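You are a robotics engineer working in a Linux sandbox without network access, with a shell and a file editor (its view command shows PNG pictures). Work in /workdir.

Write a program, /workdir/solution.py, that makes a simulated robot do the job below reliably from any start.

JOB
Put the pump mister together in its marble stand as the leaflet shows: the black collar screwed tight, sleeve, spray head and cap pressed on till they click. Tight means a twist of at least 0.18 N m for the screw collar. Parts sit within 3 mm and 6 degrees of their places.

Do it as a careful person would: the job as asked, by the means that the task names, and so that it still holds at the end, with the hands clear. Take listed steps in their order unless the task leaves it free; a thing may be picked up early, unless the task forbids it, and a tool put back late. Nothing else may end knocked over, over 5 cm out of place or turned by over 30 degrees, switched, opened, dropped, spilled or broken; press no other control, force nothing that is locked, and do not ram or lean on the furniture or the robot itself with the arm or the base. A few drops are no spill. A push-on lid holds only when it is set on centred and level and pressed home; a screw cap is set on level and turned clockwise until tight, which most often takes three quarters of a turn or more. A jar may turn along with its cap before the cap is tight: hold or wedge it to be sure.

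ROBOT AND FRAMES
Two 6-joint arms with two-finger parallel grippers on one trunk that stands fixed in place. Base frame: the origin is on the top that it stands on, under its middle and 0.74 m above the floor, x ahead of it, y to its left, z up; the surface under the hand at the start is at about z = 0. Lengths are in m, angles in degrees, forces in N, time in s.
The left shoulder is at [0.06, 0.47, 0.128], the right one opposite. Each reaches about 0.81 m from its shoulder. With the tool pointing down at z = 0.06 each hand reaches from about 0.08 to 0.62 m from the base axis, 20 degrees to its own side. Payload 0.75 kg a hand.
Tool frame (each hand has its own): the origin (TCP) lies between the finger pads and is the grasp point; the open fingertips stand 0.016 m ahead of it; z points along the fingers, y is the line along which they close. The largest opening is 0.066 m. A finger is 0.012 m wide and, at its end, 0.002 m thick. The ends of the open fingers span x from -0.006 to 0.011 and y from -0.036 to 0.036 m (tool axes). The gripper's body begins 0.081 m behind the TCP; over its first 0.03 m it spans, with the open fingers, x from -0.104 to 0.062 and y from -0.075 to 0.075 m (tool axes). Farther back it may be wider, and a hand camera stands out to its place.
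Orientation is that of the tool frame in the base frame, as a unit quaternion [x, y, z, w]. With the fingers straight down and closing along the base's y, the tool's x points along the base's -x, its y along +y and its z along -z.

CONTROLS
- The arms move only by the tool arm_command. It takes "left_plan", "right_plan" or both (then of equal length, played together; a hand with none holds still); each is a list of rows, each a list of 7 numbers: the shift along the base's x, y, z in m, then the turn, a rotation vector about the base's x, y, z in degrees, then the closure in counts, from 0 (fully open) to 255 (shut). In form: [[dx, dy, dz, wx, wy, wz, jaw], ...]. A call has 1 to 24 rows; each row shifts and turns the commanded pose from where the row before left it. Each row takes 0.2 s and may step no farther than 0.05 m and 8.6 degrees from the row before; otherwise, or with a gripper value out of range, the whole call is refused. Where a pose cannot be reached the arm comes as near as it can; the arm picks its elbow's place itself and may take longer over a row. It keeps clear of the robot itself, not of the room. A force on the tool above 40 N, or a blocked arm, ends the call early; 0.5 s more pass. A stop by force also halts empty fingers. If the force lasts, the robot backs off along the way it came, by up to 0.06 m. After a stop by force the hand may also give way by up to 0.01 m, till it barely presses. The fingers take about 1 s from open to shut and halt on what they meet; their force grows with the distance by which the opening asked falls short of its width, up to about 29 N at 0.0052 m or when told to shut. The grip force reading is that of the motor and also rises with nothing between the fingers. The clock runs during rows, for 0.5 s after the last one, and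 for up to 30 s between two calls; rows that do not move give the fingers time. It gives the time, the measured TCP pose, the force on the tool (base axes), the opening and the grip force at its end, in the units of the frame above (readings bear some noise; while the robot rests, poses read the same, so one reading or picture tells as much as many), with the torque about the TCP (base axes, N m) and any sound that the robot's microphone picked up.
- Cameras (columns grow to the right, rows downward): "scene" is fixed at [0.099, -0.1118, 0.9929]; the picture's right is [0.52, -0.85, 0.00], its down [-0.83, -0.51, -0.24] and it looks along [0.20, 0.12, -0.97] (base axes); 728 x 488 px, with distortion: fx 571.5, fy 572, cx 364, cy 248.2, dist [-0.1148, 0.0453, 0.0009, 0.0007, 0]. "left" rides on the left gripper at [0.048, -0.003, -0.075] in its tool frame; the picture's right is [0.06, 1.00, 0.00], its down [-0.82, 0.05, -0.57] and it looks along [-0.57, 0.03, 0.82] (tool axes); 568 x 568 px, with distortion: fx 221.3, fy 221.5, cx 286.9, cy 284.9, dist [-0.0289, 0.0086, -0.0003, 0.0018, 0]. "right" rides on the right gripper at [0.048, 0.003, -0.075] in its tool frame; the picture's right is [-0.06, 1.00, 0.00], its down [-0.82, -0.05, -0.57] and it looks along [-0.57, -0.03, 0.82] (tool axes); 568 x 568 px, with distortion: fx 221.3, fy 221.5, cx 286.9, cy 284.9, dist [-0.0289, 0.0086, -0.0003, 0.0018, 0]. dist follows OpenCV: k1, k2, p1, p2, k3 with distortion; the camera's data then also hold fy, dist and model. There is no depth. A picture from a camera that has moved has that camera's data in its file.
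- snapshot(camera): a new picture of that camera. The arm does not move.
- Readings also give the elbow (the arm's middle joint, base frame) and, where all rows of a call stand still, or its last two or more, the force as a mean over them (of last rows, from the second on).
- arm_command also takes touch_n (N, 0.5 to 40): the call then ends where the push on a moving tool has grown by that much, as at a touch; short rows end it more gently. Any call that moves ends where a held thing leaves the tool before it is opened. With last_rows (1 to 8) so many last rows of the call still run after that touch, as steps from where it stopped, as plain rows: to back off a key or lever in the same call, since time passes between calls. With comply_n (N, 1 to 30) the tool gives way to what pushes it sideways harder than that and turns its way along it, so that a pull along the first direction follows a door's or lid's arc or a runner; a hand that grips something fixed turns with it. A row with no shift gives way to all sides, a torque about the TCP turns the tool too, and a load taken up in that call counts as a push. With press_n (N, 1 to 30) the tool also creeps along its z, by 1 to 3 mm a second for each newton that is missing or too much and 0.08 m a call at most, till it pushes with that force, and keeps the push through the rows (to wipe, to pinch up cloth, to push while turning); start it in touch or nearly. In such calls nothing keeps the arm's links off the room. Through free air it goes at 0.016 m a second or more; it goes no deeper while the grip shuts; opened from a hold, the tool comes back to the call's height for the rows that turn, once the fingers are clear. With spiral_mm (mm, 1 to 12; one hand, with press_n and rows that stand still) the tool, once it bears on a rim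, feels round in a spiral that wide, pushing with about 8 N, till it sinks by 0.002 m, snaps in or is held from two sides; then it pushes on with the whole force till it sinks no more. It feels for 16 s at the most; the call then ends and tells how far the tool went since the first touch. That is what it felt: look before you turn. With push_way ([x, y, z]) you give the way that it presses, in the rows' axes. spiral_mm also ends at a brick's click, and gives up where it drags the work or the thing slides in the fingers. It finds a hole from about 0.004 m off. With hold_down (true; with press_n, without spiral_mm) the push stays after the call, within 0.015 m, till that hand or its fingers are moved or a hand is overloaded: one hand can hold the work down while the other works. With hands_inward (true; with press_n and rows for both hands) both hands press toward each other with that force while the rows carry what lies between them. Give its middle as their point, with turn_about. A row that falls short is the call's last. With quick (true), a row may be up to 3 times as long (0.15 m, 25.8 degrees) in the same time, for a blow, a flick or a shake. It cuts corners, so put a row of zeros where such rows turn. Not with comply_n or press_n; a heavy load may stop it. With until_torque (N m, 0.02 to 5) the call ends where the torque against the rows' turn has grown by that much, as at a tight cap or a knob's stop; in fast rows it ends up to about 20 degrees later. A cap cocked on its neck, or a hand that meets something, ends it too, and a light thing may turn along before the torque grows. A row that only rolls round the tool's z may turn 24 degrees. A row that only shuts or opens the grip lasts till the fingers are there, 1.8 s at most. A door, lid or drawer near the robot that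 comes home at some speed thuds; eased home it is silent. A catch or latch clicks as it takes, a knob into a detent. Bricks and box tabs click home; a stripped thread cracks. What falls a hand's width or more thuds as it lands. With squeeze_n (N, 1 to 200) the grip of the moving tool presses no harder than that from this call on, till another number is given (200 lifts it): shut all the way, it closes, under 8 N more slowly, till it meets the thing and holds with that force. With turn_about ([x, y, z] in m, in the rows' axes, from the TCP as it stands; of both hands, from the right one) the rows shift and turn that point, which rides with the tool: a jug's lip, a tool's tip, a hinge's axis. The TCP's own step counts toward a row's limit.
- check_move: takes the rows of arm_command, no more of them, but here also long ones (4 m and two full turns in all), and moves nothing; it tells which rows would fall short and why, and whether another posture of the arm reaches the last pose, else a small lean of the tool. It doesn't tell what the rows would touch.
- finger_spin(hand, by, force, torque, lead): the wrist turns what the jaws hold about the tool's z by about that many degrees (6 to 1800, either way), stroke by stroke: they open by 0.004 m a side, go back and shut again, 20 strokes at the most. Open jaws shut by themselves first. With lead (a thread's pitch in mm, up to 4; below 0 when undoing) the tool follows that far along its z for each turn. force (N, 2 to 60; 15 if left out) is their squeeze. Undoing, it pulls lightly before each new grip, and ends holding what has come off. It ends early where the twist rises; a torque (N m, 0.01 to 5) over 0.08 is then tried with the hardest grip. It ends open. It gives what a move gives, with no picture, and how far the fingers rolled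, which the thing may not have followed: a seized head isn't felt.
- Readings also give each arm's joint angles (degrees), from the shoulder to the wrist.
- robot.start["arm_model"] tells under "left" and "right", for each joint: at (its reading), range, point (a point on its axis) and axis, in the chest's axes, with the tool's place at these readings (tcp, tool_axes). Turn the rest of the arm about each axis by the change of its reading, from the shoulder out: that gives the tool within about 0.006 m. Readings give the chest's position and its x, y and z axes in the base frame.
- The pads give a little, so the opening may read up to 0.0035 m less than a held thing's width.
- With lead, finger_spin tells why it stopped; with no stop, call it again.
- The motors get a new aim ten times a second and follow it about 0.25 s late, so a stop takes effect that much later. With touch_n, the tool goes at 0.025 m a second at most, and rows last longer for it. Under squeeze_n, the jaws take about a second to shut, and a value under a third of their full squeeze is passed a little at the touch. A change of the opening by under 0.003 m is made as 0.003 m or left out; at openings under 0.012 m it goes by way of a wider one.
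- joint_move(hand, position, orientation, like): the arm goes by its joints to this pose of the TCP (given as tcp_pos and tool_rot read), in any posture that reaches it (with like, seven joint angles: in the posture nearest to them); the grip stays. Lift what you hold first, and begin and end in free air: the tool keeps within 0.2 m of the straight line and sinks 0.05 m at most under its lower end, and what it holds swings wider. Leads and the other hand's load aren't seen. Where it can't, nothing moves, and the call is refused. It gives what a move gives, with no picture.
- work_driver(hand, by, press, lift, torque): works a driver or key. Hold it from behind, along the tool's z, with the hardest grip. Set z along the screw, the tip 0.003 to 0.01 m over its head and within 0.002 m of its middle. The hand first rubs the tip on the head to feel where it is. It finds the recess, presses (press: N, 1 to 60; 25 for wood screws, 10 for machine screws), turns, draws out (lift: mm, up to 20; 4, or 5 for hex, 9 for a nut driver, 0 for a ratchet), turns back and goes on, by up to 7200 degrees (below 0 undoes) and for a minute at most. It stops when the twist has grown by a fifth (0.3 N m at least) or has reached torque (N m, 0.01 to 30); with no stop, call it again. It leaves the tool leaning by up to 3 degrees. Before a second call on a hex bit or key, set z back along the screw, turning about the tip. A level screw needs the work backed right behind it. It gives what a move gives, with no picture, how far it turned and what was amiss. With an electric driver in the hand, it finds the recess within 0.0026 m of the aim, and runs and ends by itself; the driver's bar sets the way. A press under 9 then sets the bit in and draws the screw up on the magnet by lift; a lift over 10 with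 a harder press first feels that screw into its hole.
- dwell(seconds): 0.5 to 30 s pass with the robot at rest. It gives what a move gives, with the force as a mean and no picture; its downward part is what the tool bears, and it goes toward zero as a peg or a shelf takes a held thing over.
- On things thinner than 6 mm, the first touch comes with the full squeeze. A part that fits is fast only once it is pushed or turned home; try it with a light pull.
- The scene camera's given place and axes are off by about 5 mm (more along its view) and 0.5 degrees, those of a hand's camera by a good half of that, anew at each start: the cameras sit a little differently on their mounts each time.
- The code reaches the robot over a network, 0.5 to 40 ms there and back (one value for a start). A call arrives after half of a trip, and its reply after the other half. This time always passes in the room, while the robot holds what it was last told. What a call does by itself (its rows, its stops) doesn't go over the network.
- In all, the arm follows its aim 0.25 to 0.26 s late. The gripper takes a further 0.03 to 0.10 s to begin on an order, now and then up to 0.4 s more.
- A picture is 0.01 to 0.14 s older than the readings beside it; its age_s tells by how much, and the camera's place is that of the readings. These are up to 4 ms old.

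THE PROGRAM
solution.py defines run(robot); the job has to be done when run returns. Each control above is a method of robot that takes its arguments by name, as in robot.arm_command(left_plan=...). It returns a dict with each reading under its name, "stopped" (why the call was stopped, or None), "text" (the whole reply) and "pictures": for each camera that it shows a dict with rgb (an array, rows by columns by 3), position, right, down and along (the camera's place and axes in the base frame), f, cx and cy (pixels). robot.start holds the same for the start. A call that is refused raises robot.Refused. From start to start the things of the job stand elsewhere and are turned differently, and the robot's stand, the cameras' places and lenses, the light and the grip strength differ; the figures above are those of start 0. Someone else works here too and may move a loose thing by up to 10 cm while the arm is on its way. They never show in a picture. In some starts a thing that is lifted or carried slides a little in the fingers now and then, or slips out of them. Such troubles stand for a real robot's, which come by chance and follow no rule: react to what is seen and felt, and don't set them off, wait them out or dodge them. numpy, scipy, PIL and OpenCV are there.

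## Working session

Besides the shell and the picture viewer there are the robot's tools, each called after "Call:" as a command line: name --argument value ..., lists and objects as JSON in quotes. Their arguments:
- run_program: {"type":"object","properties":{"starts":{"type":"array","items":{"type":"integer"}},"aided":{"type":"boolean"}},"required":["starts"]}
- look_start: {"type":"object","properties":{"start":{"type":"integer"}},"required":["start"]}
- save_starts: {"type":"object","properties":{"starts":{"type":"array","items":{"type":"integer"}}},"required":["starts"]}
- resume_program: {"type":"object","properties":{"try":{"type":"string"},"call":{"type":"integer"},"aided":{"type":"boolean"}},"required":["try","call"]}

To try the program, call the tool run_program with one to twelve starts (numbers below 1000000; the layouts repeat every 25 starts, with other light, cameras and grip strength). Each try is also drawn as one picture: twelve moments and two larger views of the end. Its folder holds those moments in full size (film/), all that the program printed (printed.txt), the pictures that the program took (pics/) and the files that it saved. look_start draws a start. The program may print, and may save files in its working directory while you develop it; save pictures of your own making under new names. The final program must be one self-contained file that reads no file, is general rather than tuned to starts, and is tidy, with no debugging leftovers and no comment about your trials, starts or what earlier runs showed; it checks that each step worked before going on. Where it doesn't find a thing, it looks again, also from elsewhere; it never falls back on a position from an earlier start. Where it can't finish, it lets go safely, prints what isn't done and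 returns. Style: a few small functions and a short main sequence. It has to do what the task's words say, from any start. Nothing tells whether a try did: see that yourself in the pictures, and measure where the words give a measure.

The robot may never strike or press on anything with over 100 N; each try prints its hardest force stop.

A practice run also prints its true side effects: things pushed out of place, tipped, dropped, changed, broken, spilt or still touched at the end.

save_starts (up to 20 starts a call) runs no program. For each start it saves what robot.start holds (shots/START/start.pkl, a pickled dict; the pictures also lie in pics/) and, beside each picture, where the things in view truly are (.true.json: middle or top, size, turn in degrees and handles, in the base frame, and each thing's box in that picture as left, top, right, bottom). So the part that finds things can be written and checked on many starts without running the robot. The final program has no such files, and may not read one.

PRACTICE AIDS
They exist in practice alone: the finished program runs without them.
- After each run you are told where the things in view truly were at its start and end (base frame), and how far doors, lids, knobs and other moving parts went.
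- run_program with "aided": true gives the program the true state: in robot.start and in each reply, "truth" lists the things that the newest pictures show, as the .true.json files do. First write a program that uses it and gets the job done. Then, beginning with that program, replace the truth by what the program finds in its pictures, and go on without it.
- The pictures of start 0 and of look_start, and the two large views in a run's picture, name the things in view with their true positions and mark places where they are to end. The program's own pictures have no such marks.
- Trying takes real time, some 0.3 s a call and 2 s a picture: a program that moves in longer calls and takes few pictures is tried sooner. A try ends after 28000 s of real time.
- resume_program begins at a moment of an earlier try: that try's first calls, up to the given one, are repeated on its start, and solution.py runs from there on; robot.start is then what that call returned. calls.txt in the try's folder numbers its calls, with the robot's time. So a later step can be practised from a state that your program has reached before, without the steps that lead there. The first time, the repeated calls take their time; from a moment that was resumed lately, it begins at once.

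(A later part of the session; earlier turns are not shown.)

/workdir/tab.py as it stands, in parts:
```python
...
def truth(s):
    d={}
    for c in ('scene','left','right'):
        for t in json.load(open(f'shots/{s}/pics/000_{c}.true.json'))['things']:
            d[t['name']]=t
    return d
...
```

Call:
run_program --starts '[5]' --aided true

```text
start 5: the program ran to its end; ended at 11 s after 14 calls; force stops 0; side effects: none; picture: runs/004_start5/film.png
truly, at the start (base frame, m): square mister bottle middle [0.21, 0.079, 0.056], turned -145.0 degrees; neck bush middle [0.415, 0.145, 0.02], turned -156.0 degrees; spray pump middle [0.425, 0.065, 0.07], turned 90.0 degrees; screw collar middle [0.433, -0.341, 0.015], turned 27.0 degrees; gold sleeve middle [0.457, -0.094, 0.03], turned 138.0 degrees; spray head middle [0.291, -0.321, 0.008], turned -127.0 degrees; tall mister cap middle [0.323, -0.172, 0.041], turned -153.0 degrees; marble mister stand middle [0.34, -0.06, 0.03], turned -90.0 degrees; mister work board middle [0.35, -0.06, 0.049], turned -90.0 degrees; mister leaflet middle [0.61, -0.06, 0.133], turned -90.0 degrees; black sock tray middle [0.285, -0.525, 0.018], turned -90.0 degrees
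truly, at the end (base frame, m): square mister bottle middle [0.21, 0.079, 0.056], turned -145.0 degrees; neck bush middle [0.415, 0.145, 0.02], turned -156.0 degrees; spray pump middle [0.425, 0.065, 0.07], turned 90.0 degrees; screw collar middle [0.433, -0.341, 0.015], turned 27.0 degrees; gold sleeve middle [0.457, -0.094, 0.03], turned 138.0 degrees; spray head middle [0.291, -0.321, 0.008], turned -127.0 degrees; tall mister cap middle [0.323, -0.172, 0.041], turned -153.0 degrees; marble mister stand middle [0.34, -0.06, 0.03], turned -90.0 degrees; mister work board middle [0.35, -0.06, 0.049], turned -90.0 degrees; mister leaflet middle [0.61, -0.06, 0.133], turned -90.0 degrees; black sock tray middle [0.285, -0.525, 0.018], turned -90.0 degrees
bow', "left joints allow a turn about the tool's z of", 'chest position', 'chest axes', 'truth', 'pictures'])
zero [0.25, 0.2496, 0.2533] [-0.001, 1.0, 0.001, -0.002] 2.5
zero [0.2501, 0.2495, 0.2532] [-0.001, 1.0, 0.0, -0.002] 3.2
zero [0.2501, 0.2496, 0.2532] [-0.001, 1.0, 0.0, -0.002] 3.9
go right [0.44, -0.16, 0.22] err mm [-2.4 -1.4 -0.9] deg [0.15 0.29 0.39] 5.2 [-2.1, -3.2, -0.9] [] 0.58
1.1665964126586914 dict_keys(['stopped', 'text', 'taken', 'truth', 'pictures']) taken
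go right [0.44, 0.02, 0.22] err mm [  0.8 -35.6  -4.3] deg [-0.16 -0.18  0.2 ] 7.2 [-5.3, -7.2, -3.0] [] 0.91
go right [0.44, 0.02, 0.12] err mm [-0.7 -2.2  4.6] deg [ 0.02 -0.18 -0.11] 8.5 [1.3, 2.0, 4.0] [] 0.66
go right [0.44, -0.08, 0.13] err mm [ -0.1   1.9 -13.7] deg [-0.96  0.63 -0.45] 9.8 [8.3, 10.4, 0.3] [] 0.61
go right [0.44, -0.18, 0.13] err mm [ 2.2 -1.2  4.9] deg [0.22 0.18 0.05] 11.1 [7.4, 7.5, 0.2] [] 0.59
[{'name': 'square mister bottle', 'centre': [0.21, 0.079, 0.056], 'size': [0.044, 0.044, 0.087], 'yaw': -145.0, 'tilt': 0, 'foot_top_z': [0.012, 0.099]}, {'name': 'neck bush', 'centre': [0.415, 0.145, 0.02], 'size': [0.023, 0.023, 0.016], 'yaw': -156.0, 'tilt': 0, 'foot_top_z': [0.012, 0.028]}, {'name': 'spray pump', 'centre': [0.425, 0.065, 0.07], 'size': [0.02, 0.02, 0.104], 'yaw': 90.0, 'tilt': 0, 'foot_top_z': [0.018, 0.122]}, {'name': 'screw collar', 'centre': [0.433, -0.341, 0.015], 'size': [0.029, 0.029, 0.03], 'yaw': 27.0, 'tilt': 0, 'foot_top_z': [0.0, 0.03]}, {'name': 'gold sleeve', 'centre': [0.457, -0.094, 0.03], 'size': [0.04, 0.04, 0.036], 'yaw': 138.0, 'tilt': 0, 'foot_top_z': [0.012, 0.048]}, {'name': 'spray head', 'centre': [0.291, -0.321, 0.008], 'size': [0.015, 0.015, 0.016], 'yaw': -127.0, 'tilt': 0, 'foot_top_z': [0.0, 0.016]}, {'name': 'tall mister cap', 'centre': [0.323, -0.172, 0.041], 'size': [0.04, 0.04, 0.057], 'yaw': -153.0, 'tilt': 0, 'foot_top_z': [0.012, 0.069]}, {'name': 'marble mister stand', 'centre': [0.34, -0.06, 0.03], 'size': [0.12, 0.12, 0.036], 'yaw': -90.0, 'tilt': 0, 'foot_top_z': [0.012, 0.048]}, {'name': 'mister work board', 'centre': [0.35, -0.06, 0.049], 'size': [0.46, 0.29, 0.098], 'yaw': -90.0, 'tilt': 0, 'foot_top_z': [0.0, 0.098]}, {'name': 'mister leaflet', 'centre': [0.61, -0.06, 0.133], 'size': [0.42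, 0.193, 0.265], 'yaw': -90.0, 'tilt': 0, 'foot_top_z': [0.0, 0.265]}, {'name': 'black sock tray', 'centre': [0.285, -0.525, 0.018], 'size': [0.19, 0.18, 0.035], 'yaw': -90.0, 'tilt': 0, 'foot_top_z': [0.0, 0.035]}]
```

```bash
cd /workdir; ls -R runs/004_start5; head -c 6000 runs/004_start5/printed.txt; cat runs/004_start5/calls.txt
```

```text
runs/004_start5:
calls.txt
film
film.png
pics
printed.txt
solution.py

runs/004_start5/film:
00_0s.png
01_0s.png
02_5s.png
03_5s.png
04_5s.png
05_5s.png
06_11s.png
07_11s.png
08_11s.png
09_11s.png
10_11s.png
11_11s.png

runs/004_start5/pics:
000_left.json
000_left.png
000_right.json
000_right.png
000_scene.json
000_scene.png
007_right.json
007_right.png
009_right.json
009_right.png
011_right.json
011_right.png
013_right.json
013_right.png
016_right.json
016_right.png
/workdir/runs/004_start5 ['.link', 'solution.py', 'printed.txt', 'pics'] True 3.13.15 (main, Aug  5 2026, 12:25:43) [GCC 15.3.0]
['Refused', 'start']
dict_keys(['stopped', 'text', 'clock', 'left_tcp_pos', 'left_tool_rot', 'left_ft_force', 'left_ft_torque', 'left_finger_gap', 'left_finger_force', 'left_joint angles', 'left_elbow', 'right_tcp_pos', 'right_tool_rot', 'right_ft_force', 'right_ft_torque', 'right_finger_gap', 'right_finger_force', 'right_joint angles', 'right_elbow', 'chest position', 'chest axes', 'truth', 'pictures', 'arm_model'])
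[{'name': 'square mister bottle', 'centre': [0.21, 0.079, 0.056], 'size': [0.044, 0.044, 0.087], 'yaw': -145.0, 'tilt': 0, 'foot_top_z': [0.012, 0.099]}, {'name': 'neck bush', 'centre': [0.415, 0.145, 0.02], 'size': [0.023, 0.023, 0.016], 'yaw': -156.0, 'tilt': 0, 'foot_top_z': [0.012, 0.028]}, {'name': 'spray pump', 'centre': [0.425, 0.065, 0.07], 'size': [0.02, 0.02, 0.104], 'yaw': 90.0, 'tilt': 0, 'foot_top_z': [0.018, 0.122]}, {'name': 'screw collar', 'centre': [0.433, -0.341, 0.015], 'size': [0.029, 0.029, 0.03], 'yaw': 27.0, 'tilt': 0, 'foot_top_z': [0.0, 0.03]}, {'name': 'gold sleeve', 'centre': [0.457, -0.094, 0.03], 'size': [0.04, 0.04, 0.036], 'yaw': 138.0, 'tilt': 0, 'foot_top_z': [0.012, 0.048]}, {'name': 'spray head', 'centre': [0.291, -0.321, 0.008], 'size': [0.015, 0.015, 0.016], 'yaw': -127.0, 'tilt': 0, 'foot_top_z': [0.0, 0.016]}, {'name': 'tall mister cap', 'centre': [0.323, -0.172, 0.041], 'size': [0.04, 0.04, 0.057], 'yaw': -153.0, 'tilt': 0, 'foot_top_z': [0.012, 0.069]}, {'name': 'marble mister stand', 'centre': [0.34, -0.06, 0.03], 'size': [0.12, 0.12, 0.036], 'yaw': -90.0, 'tilt': 0, 'foot_top_z': [0.012, 0.048]}, {'name': 'mister work board', 'centre': [0.35, -0.06, 0.049], 'size': [0.46, 0.29, 0.098], 'yaw': -90.0, 'tilt': 0, 'foot_top_z': [0.0, 0.098]}, {'name': 'mister leaflet', 'centre': [0.61, -0.06, 0.133], 'size': [0.42, 0.193, 0.265], 'yaw': -90.0, 'tilt': 0, 'foot_top_z': [0.0, 0.265]}, {'name': 'black sock tray', 'centre': [0.285, -0.525, 0.018], 'size': [0.19, 0.18, 0.035], 'yaw': -90.0, 'tilt': 0, 'foot_top_z': [0.0, 0.035]}]
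go left [0.25, 0.25, 0.25] err mm [ 0.3 -0.7  3.7] deg [0.   0.23 0.23] 1.8 [4.6, -5.6, 3.9] [] 0.88
clock: 1.8
left_tcp_pos: [0.2503, 0.2493, 0.2537]
left_tool_rot: [-0.002, 1.0, 0.0, -0.002]
left_ft_force: [4.6, -5.6, 3.9]
left_ft_torque: [0.15, 0.06, 0.02]
left_finger_gap: 0.066
left_finger_force: 0.1
left_joint angles: [49.1, -12.6, 0.0, 98.8, 0.1, 93.9, 49.2]
left_elbow: [0.055, 0.4751, 0.4339]
right_tcp_pos: [0.3584, -0.2126, 0.2358]
right_tool_rot: [0.001, 1.0, -0.005, -0.006]
right_ft_force: [2.0, 0.8, 0.5]
right_ft_torque: [-0.01, -0.05, -0.03]
right_finger_gap: 0.066
right_finger_force: 0.0
right_joint angles: [40.8, 7.5, 0.0, 79.2, 0.0, 94.3, 40.8]
right_elbow: [0.1339, -0.4062, 0.4179]
left joints allow a turn about the tool's z of: [220.0, -120.0]
chest position: [-0.0, -0.0002, 0.128]
chest axes: [[1.0, 0.0, 0.0], [0.0, 1.0, 0.0], [0.0, 0.0, 1.0]]
dict_keys(['stopped', 'text', 'clock', 'left_tcp_pos', 'left_tool_rot', 'left_ft_force', 'left_ft_torque', 'left_finger_gap', 'left_finger_force', 'left_joint angles', 'left_elbow', 'right_tcp_pos', 'right_tool_rot', 'right_ft_force', 'right_ft_torque', 'right_finger_gap', 'right_finger_force', 'right_joint angles', 'right_elbow', "left joints allow a turn about the tool's z of", 'chest position', 'chest axes', 'truth', 'pictures'])
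zero [0.25, 0.2496, 0.2533] [-0.001, 1.0, 0.001, -0.002] 2.5
zero [0.2501, 0.2495, 0.2532] [-0.001, 1.0, 0.0, -0.002] 3.2
zero [0.2501, 0.2496, 0.2532] [-0.001, 1.0, 0.0, -0.002] 3.9
go right [0.44, -0.16, 0.22] err mm [-2.4 -1.4 -0.9] deg [0.15 0.29 0.39] 5.2 [-2.1, -3.2, -0.9] [] 0.58
1.1665964126586914 dict_keys(['stopped', 'text', 'taken', 'truth', 'pictures']) taken
go right [0.44, 0.02, 0.22] err mm [  0.8 -35.6  -4.3] deg [-0.16 -0.18  0.2 ] 7.2 [-5.3, -7.2, -3.0] [] 0.91
go right [0.44, 0.02, 0.12] err mm [-0.7 -2.2  4.6] deg [ 0.02 -0.18 -0.11] 8.5 [1.3, 2.0, 4.0] [] 0.66
go right [0.44, -0.08, 0.13] err mm [ -0.1   1.9 -13.7] deg [-0.96  0.63 -0.45] 9.8 [8.3, 10.4, 0.3] [] 0.61
go right [0.44, -0.18, 0.13] err mm [ 2.2 -1.2  4.9] deg [0.22 0.18 0.05] 11.1 [7.4, 7.5, 0.2] [] 0.59
[{'name': 'square mister bottle', 'centre': [0.21, 0.079, 0.056], 'size': [0.044, 0.044, 0.087], 'yaw': -145.0, 'tilt': 0, 'foot_top_z': [0.012, 0.099]}, {'name': 'neck bush', 'centre': [0.415, 0.145, 0.02], 'size': [0.023, 0.023, 0.016], 'yaw': -156.0, 'tilt': 0, 'foot_top_z': [0.012, 0.028]}, {'name': 'spray pump', 'centre': [0.425, 0.065, 0.07], 'size': [0.02, 0.02, 0.104], 'yaw': 90.0, 'tilt': 0, 'foot_top_z': [0.018, 0.122]}, {'name': 'screw collar', 'centre': [0.433, -0.341, 0.015], 'size': [0.029, 0.029, 0.03], 'yaw': 27.0, 'tilt': 0, 'foot_top_z': [0.0, 0.03]}, {'name': 'gold sleeve', 'centre': [0.457, -0.094, 0.03], 'size': [0.04, 0.04, 0.036], 'yaw': 138.0, 'tilt': 0, 'foot_top_z': [0.012, 0.048]}, {'name': 'spray head', 'centre': [0.291, -0.321, 0.008], 'size': [0.015, 0.015, 0.016], 'yaw': -127.0, 'tilt': 0, 'foot_top_z': [0.0, 0.016]}, {'name': 'tall mister cap', 'centre': [0.323, -0.172, 0.041], 'size': [0.04, 0.04, 0.057], 'yaw': -153.0, 'tilt': 0, 'foot_top_z': [0.012, 0.069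]}, {'name': 'marble mister stand', 'centre': [0.34, -0.06, 0.03], 'size': [0.12, 0.12, 0.036], 'yaw': -90.0, 'tilt': 0, 'foot_top_z': [0.012, 0.048]}, {'name': 'mister work board', 'centre': [0.35, -0.06, 0.049], 'size': [0.46, 0.29, 0.098], 'yaw': -90.0, 'tilt': 0, 'foot_top_z': [0.0, 0.098]}, {'name': 'mister leaflet', 'centre': [0.61, -0.06, 0.133], 'size': [0.42, 0.193, 0.265], 'yaw': -90.0, 'tilt': 0, 'foot_top_z': [0.0, 0.265]}, {'name': 'black sock tray', 'centre': [0.285, -0.525, 0.018], 'size': [0.19, 0.18, 0.035], 'yaw': -90.0, 'tilt': 0, 'foot_top_z': [0.0, 0.035]}]
1 1.8 s arm_command
2 2.5 s arm_command
3 3.2 s arm_command
4 3.9 s arm_command
5 5.2 s arm_command
6 5.2 s snapshot
7 7.2 s arm_command
8 7.2 s snapshot
9 8.5 s arm_command
10 8.5 s snapshot
11 9.8 s arm_command
12 9.8 s snapshot
13 11.1 s arm_command
14 11.1 s snapshot
```

View /workdir/runs/004_start5/film.png

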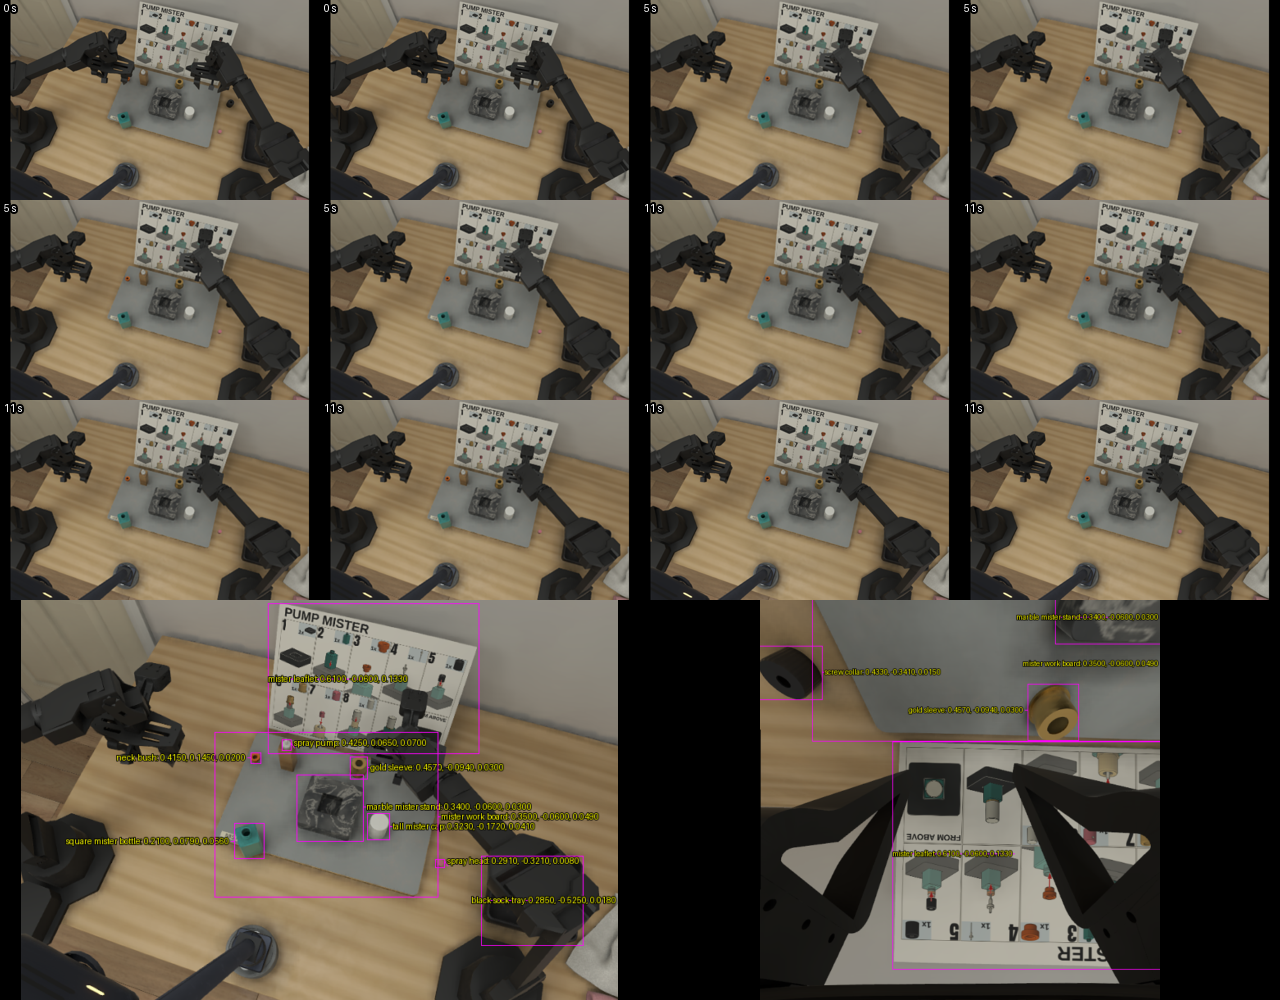

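```bash
cd /workdir; python3 -c "
from PIL import Image
W=Image.new('RGB',(1800,1200))
for i,n in enumerate(['007','009','011','013']):
    im=Image.open(f'runs/004_start5/pics/{n}_right.png').rotate(180).crop((30,0,540,340)).resize((900,600),Image.LANCZOS)
    W.paste(im,((i%2)*900,(i//2)*600))
W.save('v/a.png')
"
```

```text
(no output)
```

View /workdir/v/a.png

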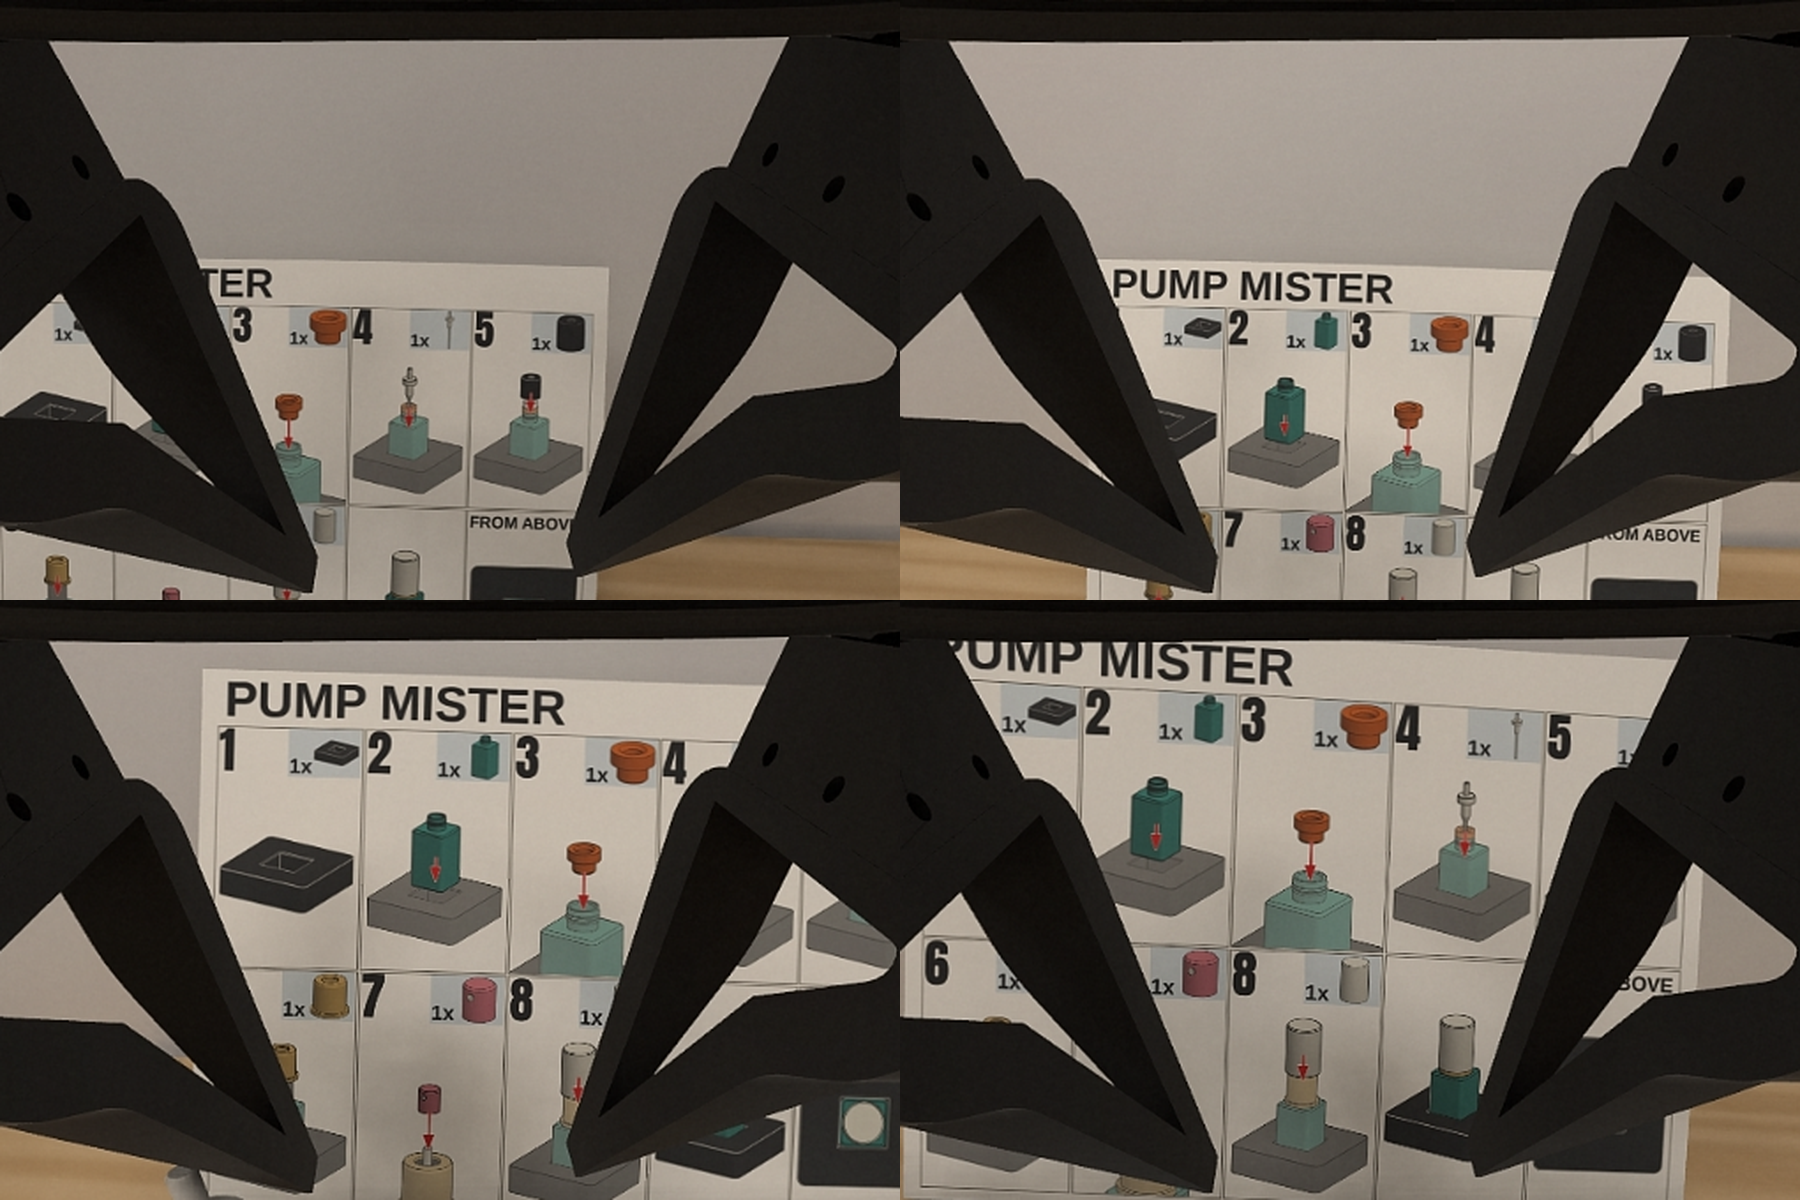

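```bash
cd /workdir; cat > dev.py <<'E'
import os, sys, time, pickle
import numpy as np
from scipy.spatial.transform import Rotation as Rot
DOWN = Rot.from_quat([0,1,0,0])
def rz(a): return Rot.from_euler('z',a,degrees=True)
def ry(a): return Rot.from_euler('y',a,degrees=True)
def rx(a): return Rot.from_euler('x',a,degrees=True)
class Dev:
    def __init__(s, robot):
        s.robot=robot; s.last=robot.start; s.log=[('start',{},robot.start)]
        s.jaw={'left':0,'right':0}
        s.cmd={h:s.pose(h) for h in ('left','right')}
        s.truth={}
        s._t(robot.start)
    def _t(s,r):
        for t in r.get('truth') or []: s.truth[t['name']]=t
    def call(s,name,**kw):
        r=getattr(s.robot,name)(**kw)
        s.log.append((name,kw,r))
        if 'left_tcp_pos' in r: s.last=r
        s._t(r)
        return r
    def save(s):
        pickle.dump(s.log,open('log.pkl','wb'))
    def pose(s,h):
        return np.array(s.last[h+'_tcp_pos']), Rot.from_quat(s.last[h+'_tool_rot'])
    def rows(s,h,rows,**kw):
        r=s.call('arm_command',**{h+'_plan':[[float(x) for x in q] for q in rows]},**kw)
        p,R=s.cmd[h]
        for q in rows:
            p=p+np.array(q[:3]); R=Rot.from_rotvec(q[3:6],degrees=True)*R
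        s.cmd[h]=(p,R); s.jaw[h]=rows[-1][6]
        return r
    def rep(s,h,tag=''):
        p1,R1=s.pose(h); p,R=s.cmd[h]; r=s.last
        print(len(s.log)-1,tag,h,'at',np.round(p1*1000,1),'err',np.round((p1-p)*1000,1),'deg',np.round((R1*R.inv()).as_rotvec(degrees=True),2),'t',r['clock'],'F',r[h+'_ft_force'],'T',r[h+'_ft_torque'],'gap',r[h+'_finger_gap'],r[h+'_finger_force'],r['stopped'],{k:v for k,v in r.items() if 'sound' in k})
    def go(s,h,p,R=None,jaw=None,step=0.03,hold=0,tag='go',**kw):
        p0,R0=s.cmd[h]
        if R is None: R=R0
        if jaw is None: jaw=s.jaw[h]
        d=np.array(p)-p0; w=(R*R0.inv()).as_rotvec(degrees=True)
        n=int(max(1,np.ceil(np.linalg.norm(d)/step),np.ceil(np.linalg.norm(w)/7)))
        rows=[[*(d/n),*(w/n),jaw]]*n+[[0,0,0,0,0,0,jaw]]*hold
        while rows:
            r=s.rows(h,rows[:24],**kw); rows=rows[24:]
            if r['stopped']: break
        s.rep(h,tag)
        return r
    def snap(s,c):
        return s.call('snapshot',camera=c)
E
cat > solution.py <<'E'
import sys; sys.path.insert(0,'/workdir')
from dev import *
def run(robot):
    d=Dev(robot)
    d.go('left',[0.25,0.3,0.25],DOWN)
    d.go('right',[0.34,-0.06,0.17],DOWN)
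    d.snap('right')
    for ax in range(3):
        for sgn in (1,-1):
            for i in range(7):
                v=np.zeros(3); v[ax]=0.001*sgn
                d.go('right',d.cmd['right'][0]+v,tag=f'small{ax}{sgn}')
    d.call('dwell',seconds=3); d.rep('right','dwell')
    d.go('right',[0.34,-0.06,0.12],DOWN); d.snap('right')
    d.go('right',[0.34,-0.06,0.09],DOWN); d.snap('right')
    d.go('right',[0.34,-0.06,0.2],DOWN); d.snap('right')
    for a in (45,90,0,-45,-90):
        d.go('right',[0.34,-0.06,0.2],rz(a)*DOWN); d.snap('right')
    d.go('right',[0.34,-0.06,0.2],DOWN,jaw=255,hold=5); d.snap('right')
    d.save()
E
```

```text
(no output)
```

Call:
run_program --starts '[5]' --aided true

```text
start 5: the program ran to its end; ended at 55 s after 64 calls; force stops 0; side effects: none; picture: runs/005_start5/film.png
truly, at the start (base frame, m): square mister bottle middle [0.21, 0.079, 0.056], turned -145.0 degrees; neck bush middle [0.415, 0.145, 0.02], turned -156.0 degrees; spray pump middle [0.425, 0.065, 0.07], turned 90.0 degrees; screw collar middle [0.433, -0.341, 0.015], turned 27.0 degrees; gold sleeve middle [0.457, -0.094, 0.03], turned 138.0 degrees; spray head middle [0.291, -0.321, 0.008], turned -127.0 degrees; tall mister cap middle [0.323, -0.172, 0.041], turned -153.0 degrees; marble mister stand middle [0.34, -0.06, 0.03], turned -90.0 degrees; mister work board middle [0.35, -0.06, 0.049], turned -90.0 degrees; mister leaflet middle [0.61, -0.06, 0.133], turned -90.0 degrees; black sock tray middle [0.285, -0.525, 0.018], turned -90.0 degrees
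truly, at the end (base frame, m): square mister bottle middle [0.21, 0.079, 0.056], turned -145.0 degrees; neck bush middle [0.415, 0.145, 0.02], turned -156.0 degrees; spray pump middle [0.425, 0.065, 0.07], turned 90.0 degrees; screw collar middle [0.433, -0.341, 0.015], turned 27.0 degrees; gold sleeve middle [0.457, -0.094, 0.03], turned 138.0 degrees; spray head middle [0.291, -0.321, 0.008], turned -127.0 degrees; tall mister cap middle [0.323, -0.172, 0.041], turned -153.0 degrees; marble mister stand middle [0.34, -0.06, 0.03], turned -90.0 degrees; mister work board middle [0.35, -0.06, 0.049], turned -90.0 degrees; mister leaflet middle [0.61, -0.06, 0.133], turned -90.0 degrees
-1.2, -4.2] T [0.23, -0.06, -0.01] gap 0.066 0.1 None {}
40 small2-1 right at [338.7 -60.2 165.6] err [-1.3 -0.2 -9.4] deg [-1.15  0.57  0.  ] t 30.1 F [1.9, 2.9, -0.5] T [-0.04, 0.15, -0.01] gap 0.066 0.1 None {}
41 small2-1 right at [338.9 -59.9 165.7] err [-1.1  0.1 -8.3] deg [-1.03  0.46  0.  ] t 30.8 F [3.0, 4.4, -0.5] T [-0.11, 0.16, -0.03] gap 0.066 0.0 None {}
42 small2-1 right at [339.5 -59.3 165.7] err [-0.5  0.7 -7.3] deg [-0.8   0.46  0.  ] t 31.5 F [4.0, 5.9, 1.2] T [-0.04, 0.1, 0.0] gap 0.066 0.1 None {}
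43 small2-1 right at [339.6 -59.2 165.8] err [-0.4  0.8 -6.2] deg [-0.69  0.34  0.  ] t 32.2 F [4.5, 6.4, 1.9] T [-0.14, 0.14, -0.01] gap 0.066 0.0 None {}
44 small2-1 right at [339.8 -58.6 166. ] err [-0.2  1.4 -5. ] deg [-0.57  0.23  0.  ] t 32.9 F [6.3, 8.2, 2.9] T [-0.15, 0.16, 0.01] gap 0.066 0.1 None {}
45 small2-1 right at [339.9 -59.  163.8] err [-0.1  1.  -6.2] deg [-0.69  0.34 -0.11] t 33.6 F [6.6, 9.0, 3.4] T [-0.14, 0.14, -0.03] gap 0.066 0.1 None {}
46 dwell right at [339.8 -59.3 163.5] err [-0.2  0.7 -6.5] deg [-0.69  0.34 -0.11] t 37.1 F [4.3, 7.6, 1.7] T [-0.09, 0.16, -0.03] gap 0.066 0.0 None {}
47 go right at [338.9 -60.3 118.2] err [-1.1 -0.3 -1.8] deg [-0.46  0.   -0.11] t 38.1 F [4.6, 5.1, 2.5] T [-0.1, 0.13, 0.04] gap 0.066 0.1 None {}
49 go right at [339.3 -60.2  93.6] err [-0.7 -0.2  3.6] deg [ 0.23 -0.34 -0.11] t 38.8 F [0.8, 1.5, 3.6] T [-0.11, 0.13, 0.01] gap 0.066 0.1 None {}
51 go right at [339.1 -60.1 189.9] err [ -0.9  -0.1 -10.1] deg [-0.92  0.34  0.  ] t 40.1 F [-3.8, -4.9, -4.2] T [0.17, -0.01, -0.01] gap 0.066 0.1 None {}
53 go right at [339.3 -59.8 192.3] err [-0.7  0.2 -7.7] deg [-0.46  0.8  -0.18] t 42.0 F [-2.4, -2.4, -3.0] T [0.15, -0.04, 0.01] gap 0.066 0.0 None {}
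55 go right at [338.5 -61.  198.4] err [-1.5 -1.  -1.6] deg [-0.32  1.3   0.16] t 44.0 F [-7.6, -10.9, -4.8] T [0.11, -0.18, -0.02] gap 0.066 0.1 None {}
57 go right at [342.  -60.5 194.7] err [ 2.  -0.5 -5.3] deg [-0.57 -0.11  0.23] t 47.3 F [2.6, 3.6, 2.1] T [-0.02, 0.0, 0.0] gap 0.066 0.1 None {}
59 go right at [340.3 -62.  196.7] err [ 0.3 -2.  -3.3] deg [-1.28 -0.09  0.44] t 49.2 F [-3.7, -7.1, -3.9] T [0.2, -0.03, 0.03] gap 0.066 0.1 None {}
61 go right at [340.3 -61.9 198.8] err [ 0.3 -1.9 -1.2] deg [-1.7  -0.08  0.4 ] t 51.1 F [-5.0, -6.8, -2.9] T [0.12, 0.0, 0.03] gap 0.066 0.0 None {}
63 go right at [339.6 -58.6 191. ] err [-0.4  1.4 -9. ] deg [-1.15  0.23 -0.11] t 55.2 F [2.9, 4.5, -0.4] T [-0.21, 0.1, -0.01] gap 0.0 24.1 None {}
```

```bash
cd /workdir; cat $(ls -d runs/* | tail -1)/printed.txt
```

```text
1 go left at [251.2 298.7 254.1] err [ 1.2 -1.3  4.1] deg [-0.11  0.11 -0.23] t 1.9 F [4.6, -4.5, 3.9] T [0.15, 0.08, 0.02] gap 0.066 0.1 None {}
2 go right at [337.8 -63.2 167.5] err [-2.2 -3.2 -2.5] deg [-0.34  0.11  0.23] t 3.7 F [-8.0, -9.6, -4.8] T [0.15, -0.11, 0.01] gap 0.066 0.1 None {}
4 small01 right at [338.8 -62.1 167.8] err [-2.2 -2.1 -2.2] deg [-0.23  0.11  0.23] t 4.4 F [-6.8, -10.2, -4.6] T [0.16, -0.12, -0.02] gap 0.066 0.1 None {}
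5 small01 right at [339.9 -61.  168.8] err [-2.1 -1.  -1.2] deg [-0.23  0.11  0.11] t 5.1 F [-6.8, -9.6, -3.0] T [0.16, -0.08, -0.01] gap 0.066 0.0 None {}
6 small01 right at [341.  -61.7 168.1] err [-2.  -1.7 -1.9] deg [-0.34  0.11  0.  ] t 5.8 F [-6.9, -10.7, -4.0] T [0.1, -0.04, 0.01] gap 0.066 0.0 None {}
7 small01 right at [341.9 -61.8 168. ] err [-2.1 -1.8 -2. ] deg [-0.23  0.11  0.  ] t 6.5 F [-7.7, -9.7, -4.8] T [0.15, -0.13, -0.01] gap 0.066 0.1 None {}
8 small01 right at [342.4 -61.6 168.2] err [-2.6 -1.6 -1.8] deg [-0.23  0.11  0.  ] t 7.2 F [-5.3, -7.8, -3.3] T [0.13, -0.12, -0.01] gap 0.066 0.0 None {}
9 small01 right at [343.9 -61.6 168.5] err [-2.1 -1.6 -1.5] deg [-0.23  0.11  0.  ] t 7.9 F [-6.9, -10.7, -4.1] T [0.14, -0.09, -0.02] gap 0.066 0.1 None {}
10 small01 right at [344.9 -61.4 168.8] err [-2.1 -1.4 -1.2] deg [-0.23  0.11  0.  ] t 8.7 F [-8.5, -11.3, -3.7] T [0.2, -0.1, -0.03] gap 0.066 0.1 None {}
11 small0-1 right at [345.  -61.4 168.8] err [-1.  -1.4 -1.2] deg [-0.23  0.11  0.  ] t 9.4 F [-4.3, -6.2, -1.2] T [-0.02, 0.01, 0.02] gap 0.066 0.1 None {}
12 small0-1 right at [345.  -61.3 168.8] err [-0.  -1.3 -1.2] deg [-0.23  0.11  0.  ] t 10.1 F [-1.4, -0.6, 1.2] T [-0.14, 0.09, 0.02] gap 0.066 0.1 None {}
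13 small0-1 right at [344.9 -61.3 168.7] err [ 0.9 -1.3 -1.3] deg [-0.23  0.11  0.  ] t 10.8 F [0.3, -0.5, 2.2] T [-0.12, 0.14, 0.0] gap 0.066 0.0 None {}
14 small0-1 right at [344.2 -60.9 168.6] err [ 1.2 -0.9 -1.4] deg [-0.23  0.11  0.  ] t 11.5 F [2.3, 3.1, 3.3] T [-0.08, 0.07, 0.05] gap 0.066 0.1 None {}
15 small0-1 right at [343.6 -60.4 168.5] err [ 1.6 -0.4 -1.5] deg [-0.23  0.11  0.  ] t 12.3 F [3.4, 4.7, 3.3] T [-0.13, 0.08, 0.03] gap 0.066 0.0 None {}
16 small0-1 right at [342.3 -60.1 167.9] err [ 1.3 -0.1 -2.1] deg [-0.34  0.11  0.  ] t 13.0 F [5.7, 6.2, 2.6] T [-0.08, 0.11, 0.04] gap 0.066 0.1 None {}
17 small0-1 right at [342.3 -60.1 167.8] err [ 2.3 -0.1 -2.2] deg [-0.34  0.11  0.  ] t 13.7 F [4.9, 5.8, 2.8] T [-0.13, 0.09, 0.04] gap 0.066 0.1 None {}
18 small11 right at [341.6 -59.6 167.2] err [ 1.6 -0.6 -2.8] deg [-0.34  0.11  0.  ] t 14.4 F [2.7, 3.6, 2.3] T [-0.11, 0.09, 0.02] gap 0.066 0.1 None {}
19 small11 right at [341.5 -59.6 167.2] err [ 1.5 -1.6 -2.8] deg [-0.34  0.11  0.  ] t 15.2 F [3.0, 3.1, 2.9] T [-0.11, 0.11, 0.01] gap 0.066 0.0 None {}
20 small11 right at [341.1 -59.3 167.4] err [ 1.1 -2.3 -2.6] deg [-0.34  0.11  0.  ] t 15.9 F [-3.3, -5.1, -2.3] T [0.05, -0.03, -0.02] gap 0.066 0.0 None {}
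21 small11 right at [341.1 -59.3 167.4] err [ 1.1 -3.3 -2.6] deg [-0.34  0.11  0.  ] t 16.6 F [-3.0, -3.9, -2.4] T [0.04, -0.01, 0.04] gap 0.066 0.0 None {}
22 small11 right at [340.7 -58.2 168.4] err [ 0.7 -3.2 -1.6] deg [-0.23  0.11  0.  ] t 17.3 F [-6.7, -10.7, -4.8] T [0.14, -0.13, 0.03] gap 0.066 0.2 None {}
23 small11 right at [340.4 -57.1 168.5] err [ 0.4 -3.1 -1.5] deg [-0.34  0.11  0.  ] t 18.0 F [-7.8, -10.8, -4.3] T [0.16, -0.12, -0.01] gap 0.066 0.1 None {}
24 small11 right at [340.3 -57.  168.5] err [ 0.3 -4.  -1.5] deg [-0.34  0.11  0.  ] t 18.7 F [-6.2, -9.9, -3.6] T [0.18, -0.11, -0.01] gap 0.066 0.0 None {}
25 small1-1 right at [340.4 -56.8 168.4] err [ 0.4 -2.8 -1.6] deg [-0.34  0.11  0.  ] t 19.4 F [-7.1, -11.5, -4.1] T [0.15, -0.12, 0.02] gap 0.066 0.0 None {}
26 small1-1 right at [340.4 -56.8 168.5] err [ 0.4 -1.8 -1.5] deg [-0.34  0.11  0.  ] t 20.1 F [0.0, -1.3, 0.3] T [-0.03, -0.01, 0.02] gap 0.066 0.0 None {}
27 small1-1 right at [340.4 -56.8 168.4] err [ 0.4 -0.8 -1.6] deg [-0.34  0.11  0.  ] t 20.8 F [2.6, 3.2, 2.5] T [-0.12, 0.05, 0.01] gap 0.066 0.1 None {}
28 small1-1 right at [340.1 -56.8 167.6] err [ 0.1  0.2 -2.4] deg [-0.34  0.11  0.  ] t 21.6 F [3.7, 5.9, 4.4] T [-0.18, 0.1, 0.01] gap 0.066 0.0 None {}
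29 small1-1 right at [339.8 -57.4 166.2] err [-0.2  0.6 -3.8] deg [-0.46  0.23  0.  ] t 22.3 F [5.1, 7.1, 3.6] T [-0.16, 0.11, -0.01] gap 0.066 0.1 None {}
30 small1-1 right at [339.4 -57.7 164.6] err [-0.6  1.3 -5.4] deg [-0.57  0.34  0.  ] t 23.0 F [5.6, 8.3, 3.7] T [-0.16, 0.13, 0.01] gap 0.066 0.2 None {}
31 small1-1 right at [339.2 -58.4 161.5] err [-0.8  1.6 -8.5] deg [-0.8   0.46  0.  ] t 23.7 F [7.4, 10.7, 2.7] T [-0.18, 0.16, -0.04] gap 0.066 0.2 None {}
32 small21 right at [339.3 -58.6 161.1] err [-0.7  1.4 -9.9] deg [-0.8   0.46  0.  ] t 24.4 F [3.2, 5.3, -0.4] T [0.11, 0.03, 0.02] gap 0.066 0.1 None {}
33 small21 right at [339.3 -58.6 161.3] err [ -0.7   1.4 -10.7] deg [-0.8   0.46  0.  ] t 25.1 F [3.6, 5.0, -0.1] T [0.14, -0.01, 0.0] gap 0.066 0.0 None {}
34 small21 right at [338.8 -59.7 161.7] err [ -1.2   0.3 -11.3] deg [-1.03  0.57  0.  ] t 25.8 F [0.6, 1.2, -2.7] T [0.22, -0.04, -0.01] gap 0.066 0.1 None {}
35 small21 right at [338.8 -59.7 161.9] err [ -1.2   0.3 -12.1] deg [-1.03  0.57  0.  ] t 26.5 F [1.2, 0.8, -3.2] T [0.25, 0.02, -0.02] gap 0.066 0.1 None {}
36 small21 right at [338.6 -60.2 162. ] err [ -1.4  -0.2 -13. ] deg [-1.26  0.69  0.  ] t 27.2 F [-1.5, -0.4, -3.5] T [0.18, -0.04, -0.01] gap 0.066 0.1 None {}
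37 small21 right at [338.4 -60.1 164.9] err [ -1.6  -0.1 -11.1] deg [-1.15  0.57  0.  ] t 28.0 F [-2.7, -3.4, -3.5] T [0.2, -0.07, -0.02] gap 0.066 0.0 None {}
38 small21 right at [338.4 -60.2 165.2] err [ -1.6  -0.2 -11.8] deg [-1.15  0.57  0.  ] t 28.7 F [-1.5, -2.7, -4.3] T [0.17, -0.09, 0.02] gap 0.066 0.1 None {}
39 small2-1 right at [338.6 -60.2 165.4] err [ -1.4  -0.2 -10.6] deg [-1.15  0.57  0.  ] t 29.4 F [-0.5, -1.2, -4.2] T [0.23, -0.06, -0.01] gap 0.066 0.1 None {}
40 small2-1 right at [338.7 -60.2 165.6] err [-1.3 -0.2 -9.4] deg [-1.15  0.57  0.  ] t 30.1 F [1.9, 2.9, -0.5] T [-0.04, 0.15, -0.01] gap 0.066 0.1 None {}
41 small2-1 right at [338.9 -59.9 165.7] err [-1.1  0.1 -8.3] deg [-1.03  0.46  0.  ] t 30.8 F [3.0, 4.4, -0.5] T [-0.11, 0.16, -0.03] gap 0.066 0.0 None {}
42 small2-1 right at [339.5 -59.3 165.7] err [-0.5  0.7 -7.3] deg [-0.8   0.46  0.  ] t 31.5 F [4.0, 5.9, 1.2] T [-0.04, 0.1, 0.0] gap 0.066 0.1 None {}
43 small2-1 right at [339.6 -59.2 165.8] err [-0.4  0.8 -6.2] deg [-0.69  0.34  0.  ] t 32.2 F [4.5, 6.4, 1.9] T [-0.14, 0.14, -0.01] gap 0.066 0.0 None {}
44 small2-1 right at [339.8 -58.6 166. ] err [-0.2  1.4 -5. ] deg [-0.57  0.23  0.  ] t 32.9 F [6.3, 8.2, 2.9] T [-0.15, 0.16, 0.01] gap 0.066 0.1 None {}
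45 small2-1 right at [339.9 -59.  163.8] err [-0.1  1.  -6.2] deg [-0.69  0.34 -0.11] t 33.6 F [6.6, 9.0, 3.4] T [-0.14, 0.14, -0.03] gap 0.066 0.1 None {}
46 dwell right at [339.8 -59.3 163.5] err [-0.2  0.7 -6.5] deg [-0.69  0.34 -0.11] t 37.1 F [4.3, 7.6, 1.7] T [-0.09, 0.16, -0.03] gap 0.066 0.0 None {}
47 go right at [338.9 -60.3 118.2] err [-1.1 -0.3 -1.8] deg [-0.46  0.   -0.11] t 38.1 F [4.6, 5.1, 2.5] T [-0.1, 0.13, 0.04] gap 0.066 0.1 None {}
49 go right at [339.3 -60.2  93.6] err [-0.7 -0.2  3.6] deg [ 0.23 -0.34 -0.11] t 38.8 F [0.8, 1.5, 3.6] T [-0.11, 0.13, 0.01] gap 0.066 0.1 None {}
51 go right at [339.1 -60.1 189.9] err [ -0.9  -0.1 -10.1] deg [-0.92  0.34  0.  ] t 40.1 F [-3.8, -4.9, -4.2] T [0.17, -0.01, -0.01] gap 0.066 0.1 None {}
53 go right at [339.3 -59.8 192.3] err [-0.7  0.2 -7.7] deg [-0.46  0.8  -0.18] t 42.0 F [-2.4, -2.4, -3.0] T [0.15, -0.04, 0.01] gap 0.066 0.0 None {}
55 go right at [338.5 -61.  198.4] err [-1.5 -1.  -1.6] deg [-0.32  1.3   0.16] t 44.0 F [-7.6, -10.9, -4.8] T [0.11, -0.18, -0.02] gap 0.066 0.1 None {}
57 go right at [342.  -60.5 194.7] err [ 2.  -0.5 -5.3] deg [-0.57 -0.11  0.23] t 47.3 F [2.6, 3.6, 2.1] T [-0.02, 0.0, 0.0] gap 0.066 0.1 None {}
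59 go right at [340.3 -62.  196.7] err [ 0.3 -2.  -3.3] deg [-1.28 -0.09  0.44] t 49.2 F [-3.7, -7.1, -3.9] T [0.2, -0.03, 0.03] gap 0.066 0.1 None {}
61 go right at [340.3 -61.9 198.8] err [ 0.3 -1.9 -1.2] deg [-1.7  -0.08  0.4 ] t 51.1 F [-5.0, -6.8, -2.9] T [0.12, 0.0, 0.03] gap 0.066 0.0 None {}
63 go right at [339.6 -58.6 191. ] err [-0.4  1.4 -9. ] deg [-1.15  0.23 -0.11] t 55.2 F [2.9, 4.5, -0.4] T [-0.21, 0.1, -0.01] gap 0.0 24.1 None {}
```

```bash
cd /workdir; cat > mont.py <<'E'
import sys,glob
from PIL import Image, ImageDraw
def mont(files,out,cols=3,size=None,crop=None):
    ims=[Image.open(f).convert('RGB') for f in files]
    if crop: ims=[i.crop(crop) for i in ims]
    if size: ims=[i.resize((size,int(size*i.height/i.width)),Image.LANCZOS) for i in ims]
    w=max(i.width for i in ims); h=max(i.height for i in ims)
    W=Image.new('RGB',(w*min(cols,len(ims)),h*((len(ims)+cols-1)//cols)))
    for k,(i,f) in enumerate(zip(ims,files)):
        ImageDraw.Draw(i).text((4,4),f.split('/')[-1],fill=(255,255,0))
        W.paste(i,((k%cols)*w,(k//cols)*h))
    W.save(out)
if __name__=='__main__':
    mont(sys.argv[2:],'v/a.png',int(sys.argv[1]))
E
ls runs/005_start5/pics/*.png; python3 mont.py 3 $(ls runs/005_start5/pics/*right.png | sed -n '2,4p;6,7p;11p')
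```

```text
runs/005_start5/pics/000_left.png
runs/005_start5/pics/000_right.png
runs/005_start5/pics/000_scene.png
runs/005_start5/pics/003_right.png
runs/005_start5/pics/055_right.png
runs/005_start5/pics/057_right.png
runs/005_start5/pics/059_right.png
runs/005_start5/pics/061_right.png
runs/005_start5/pics/064_right.png
runs/005_start5/pics/066_right.png
runs/005_start5/pics/069_right.png
runs/005_start5/pics/071_right.png
runs/005_start5/pics/074_right.png
```

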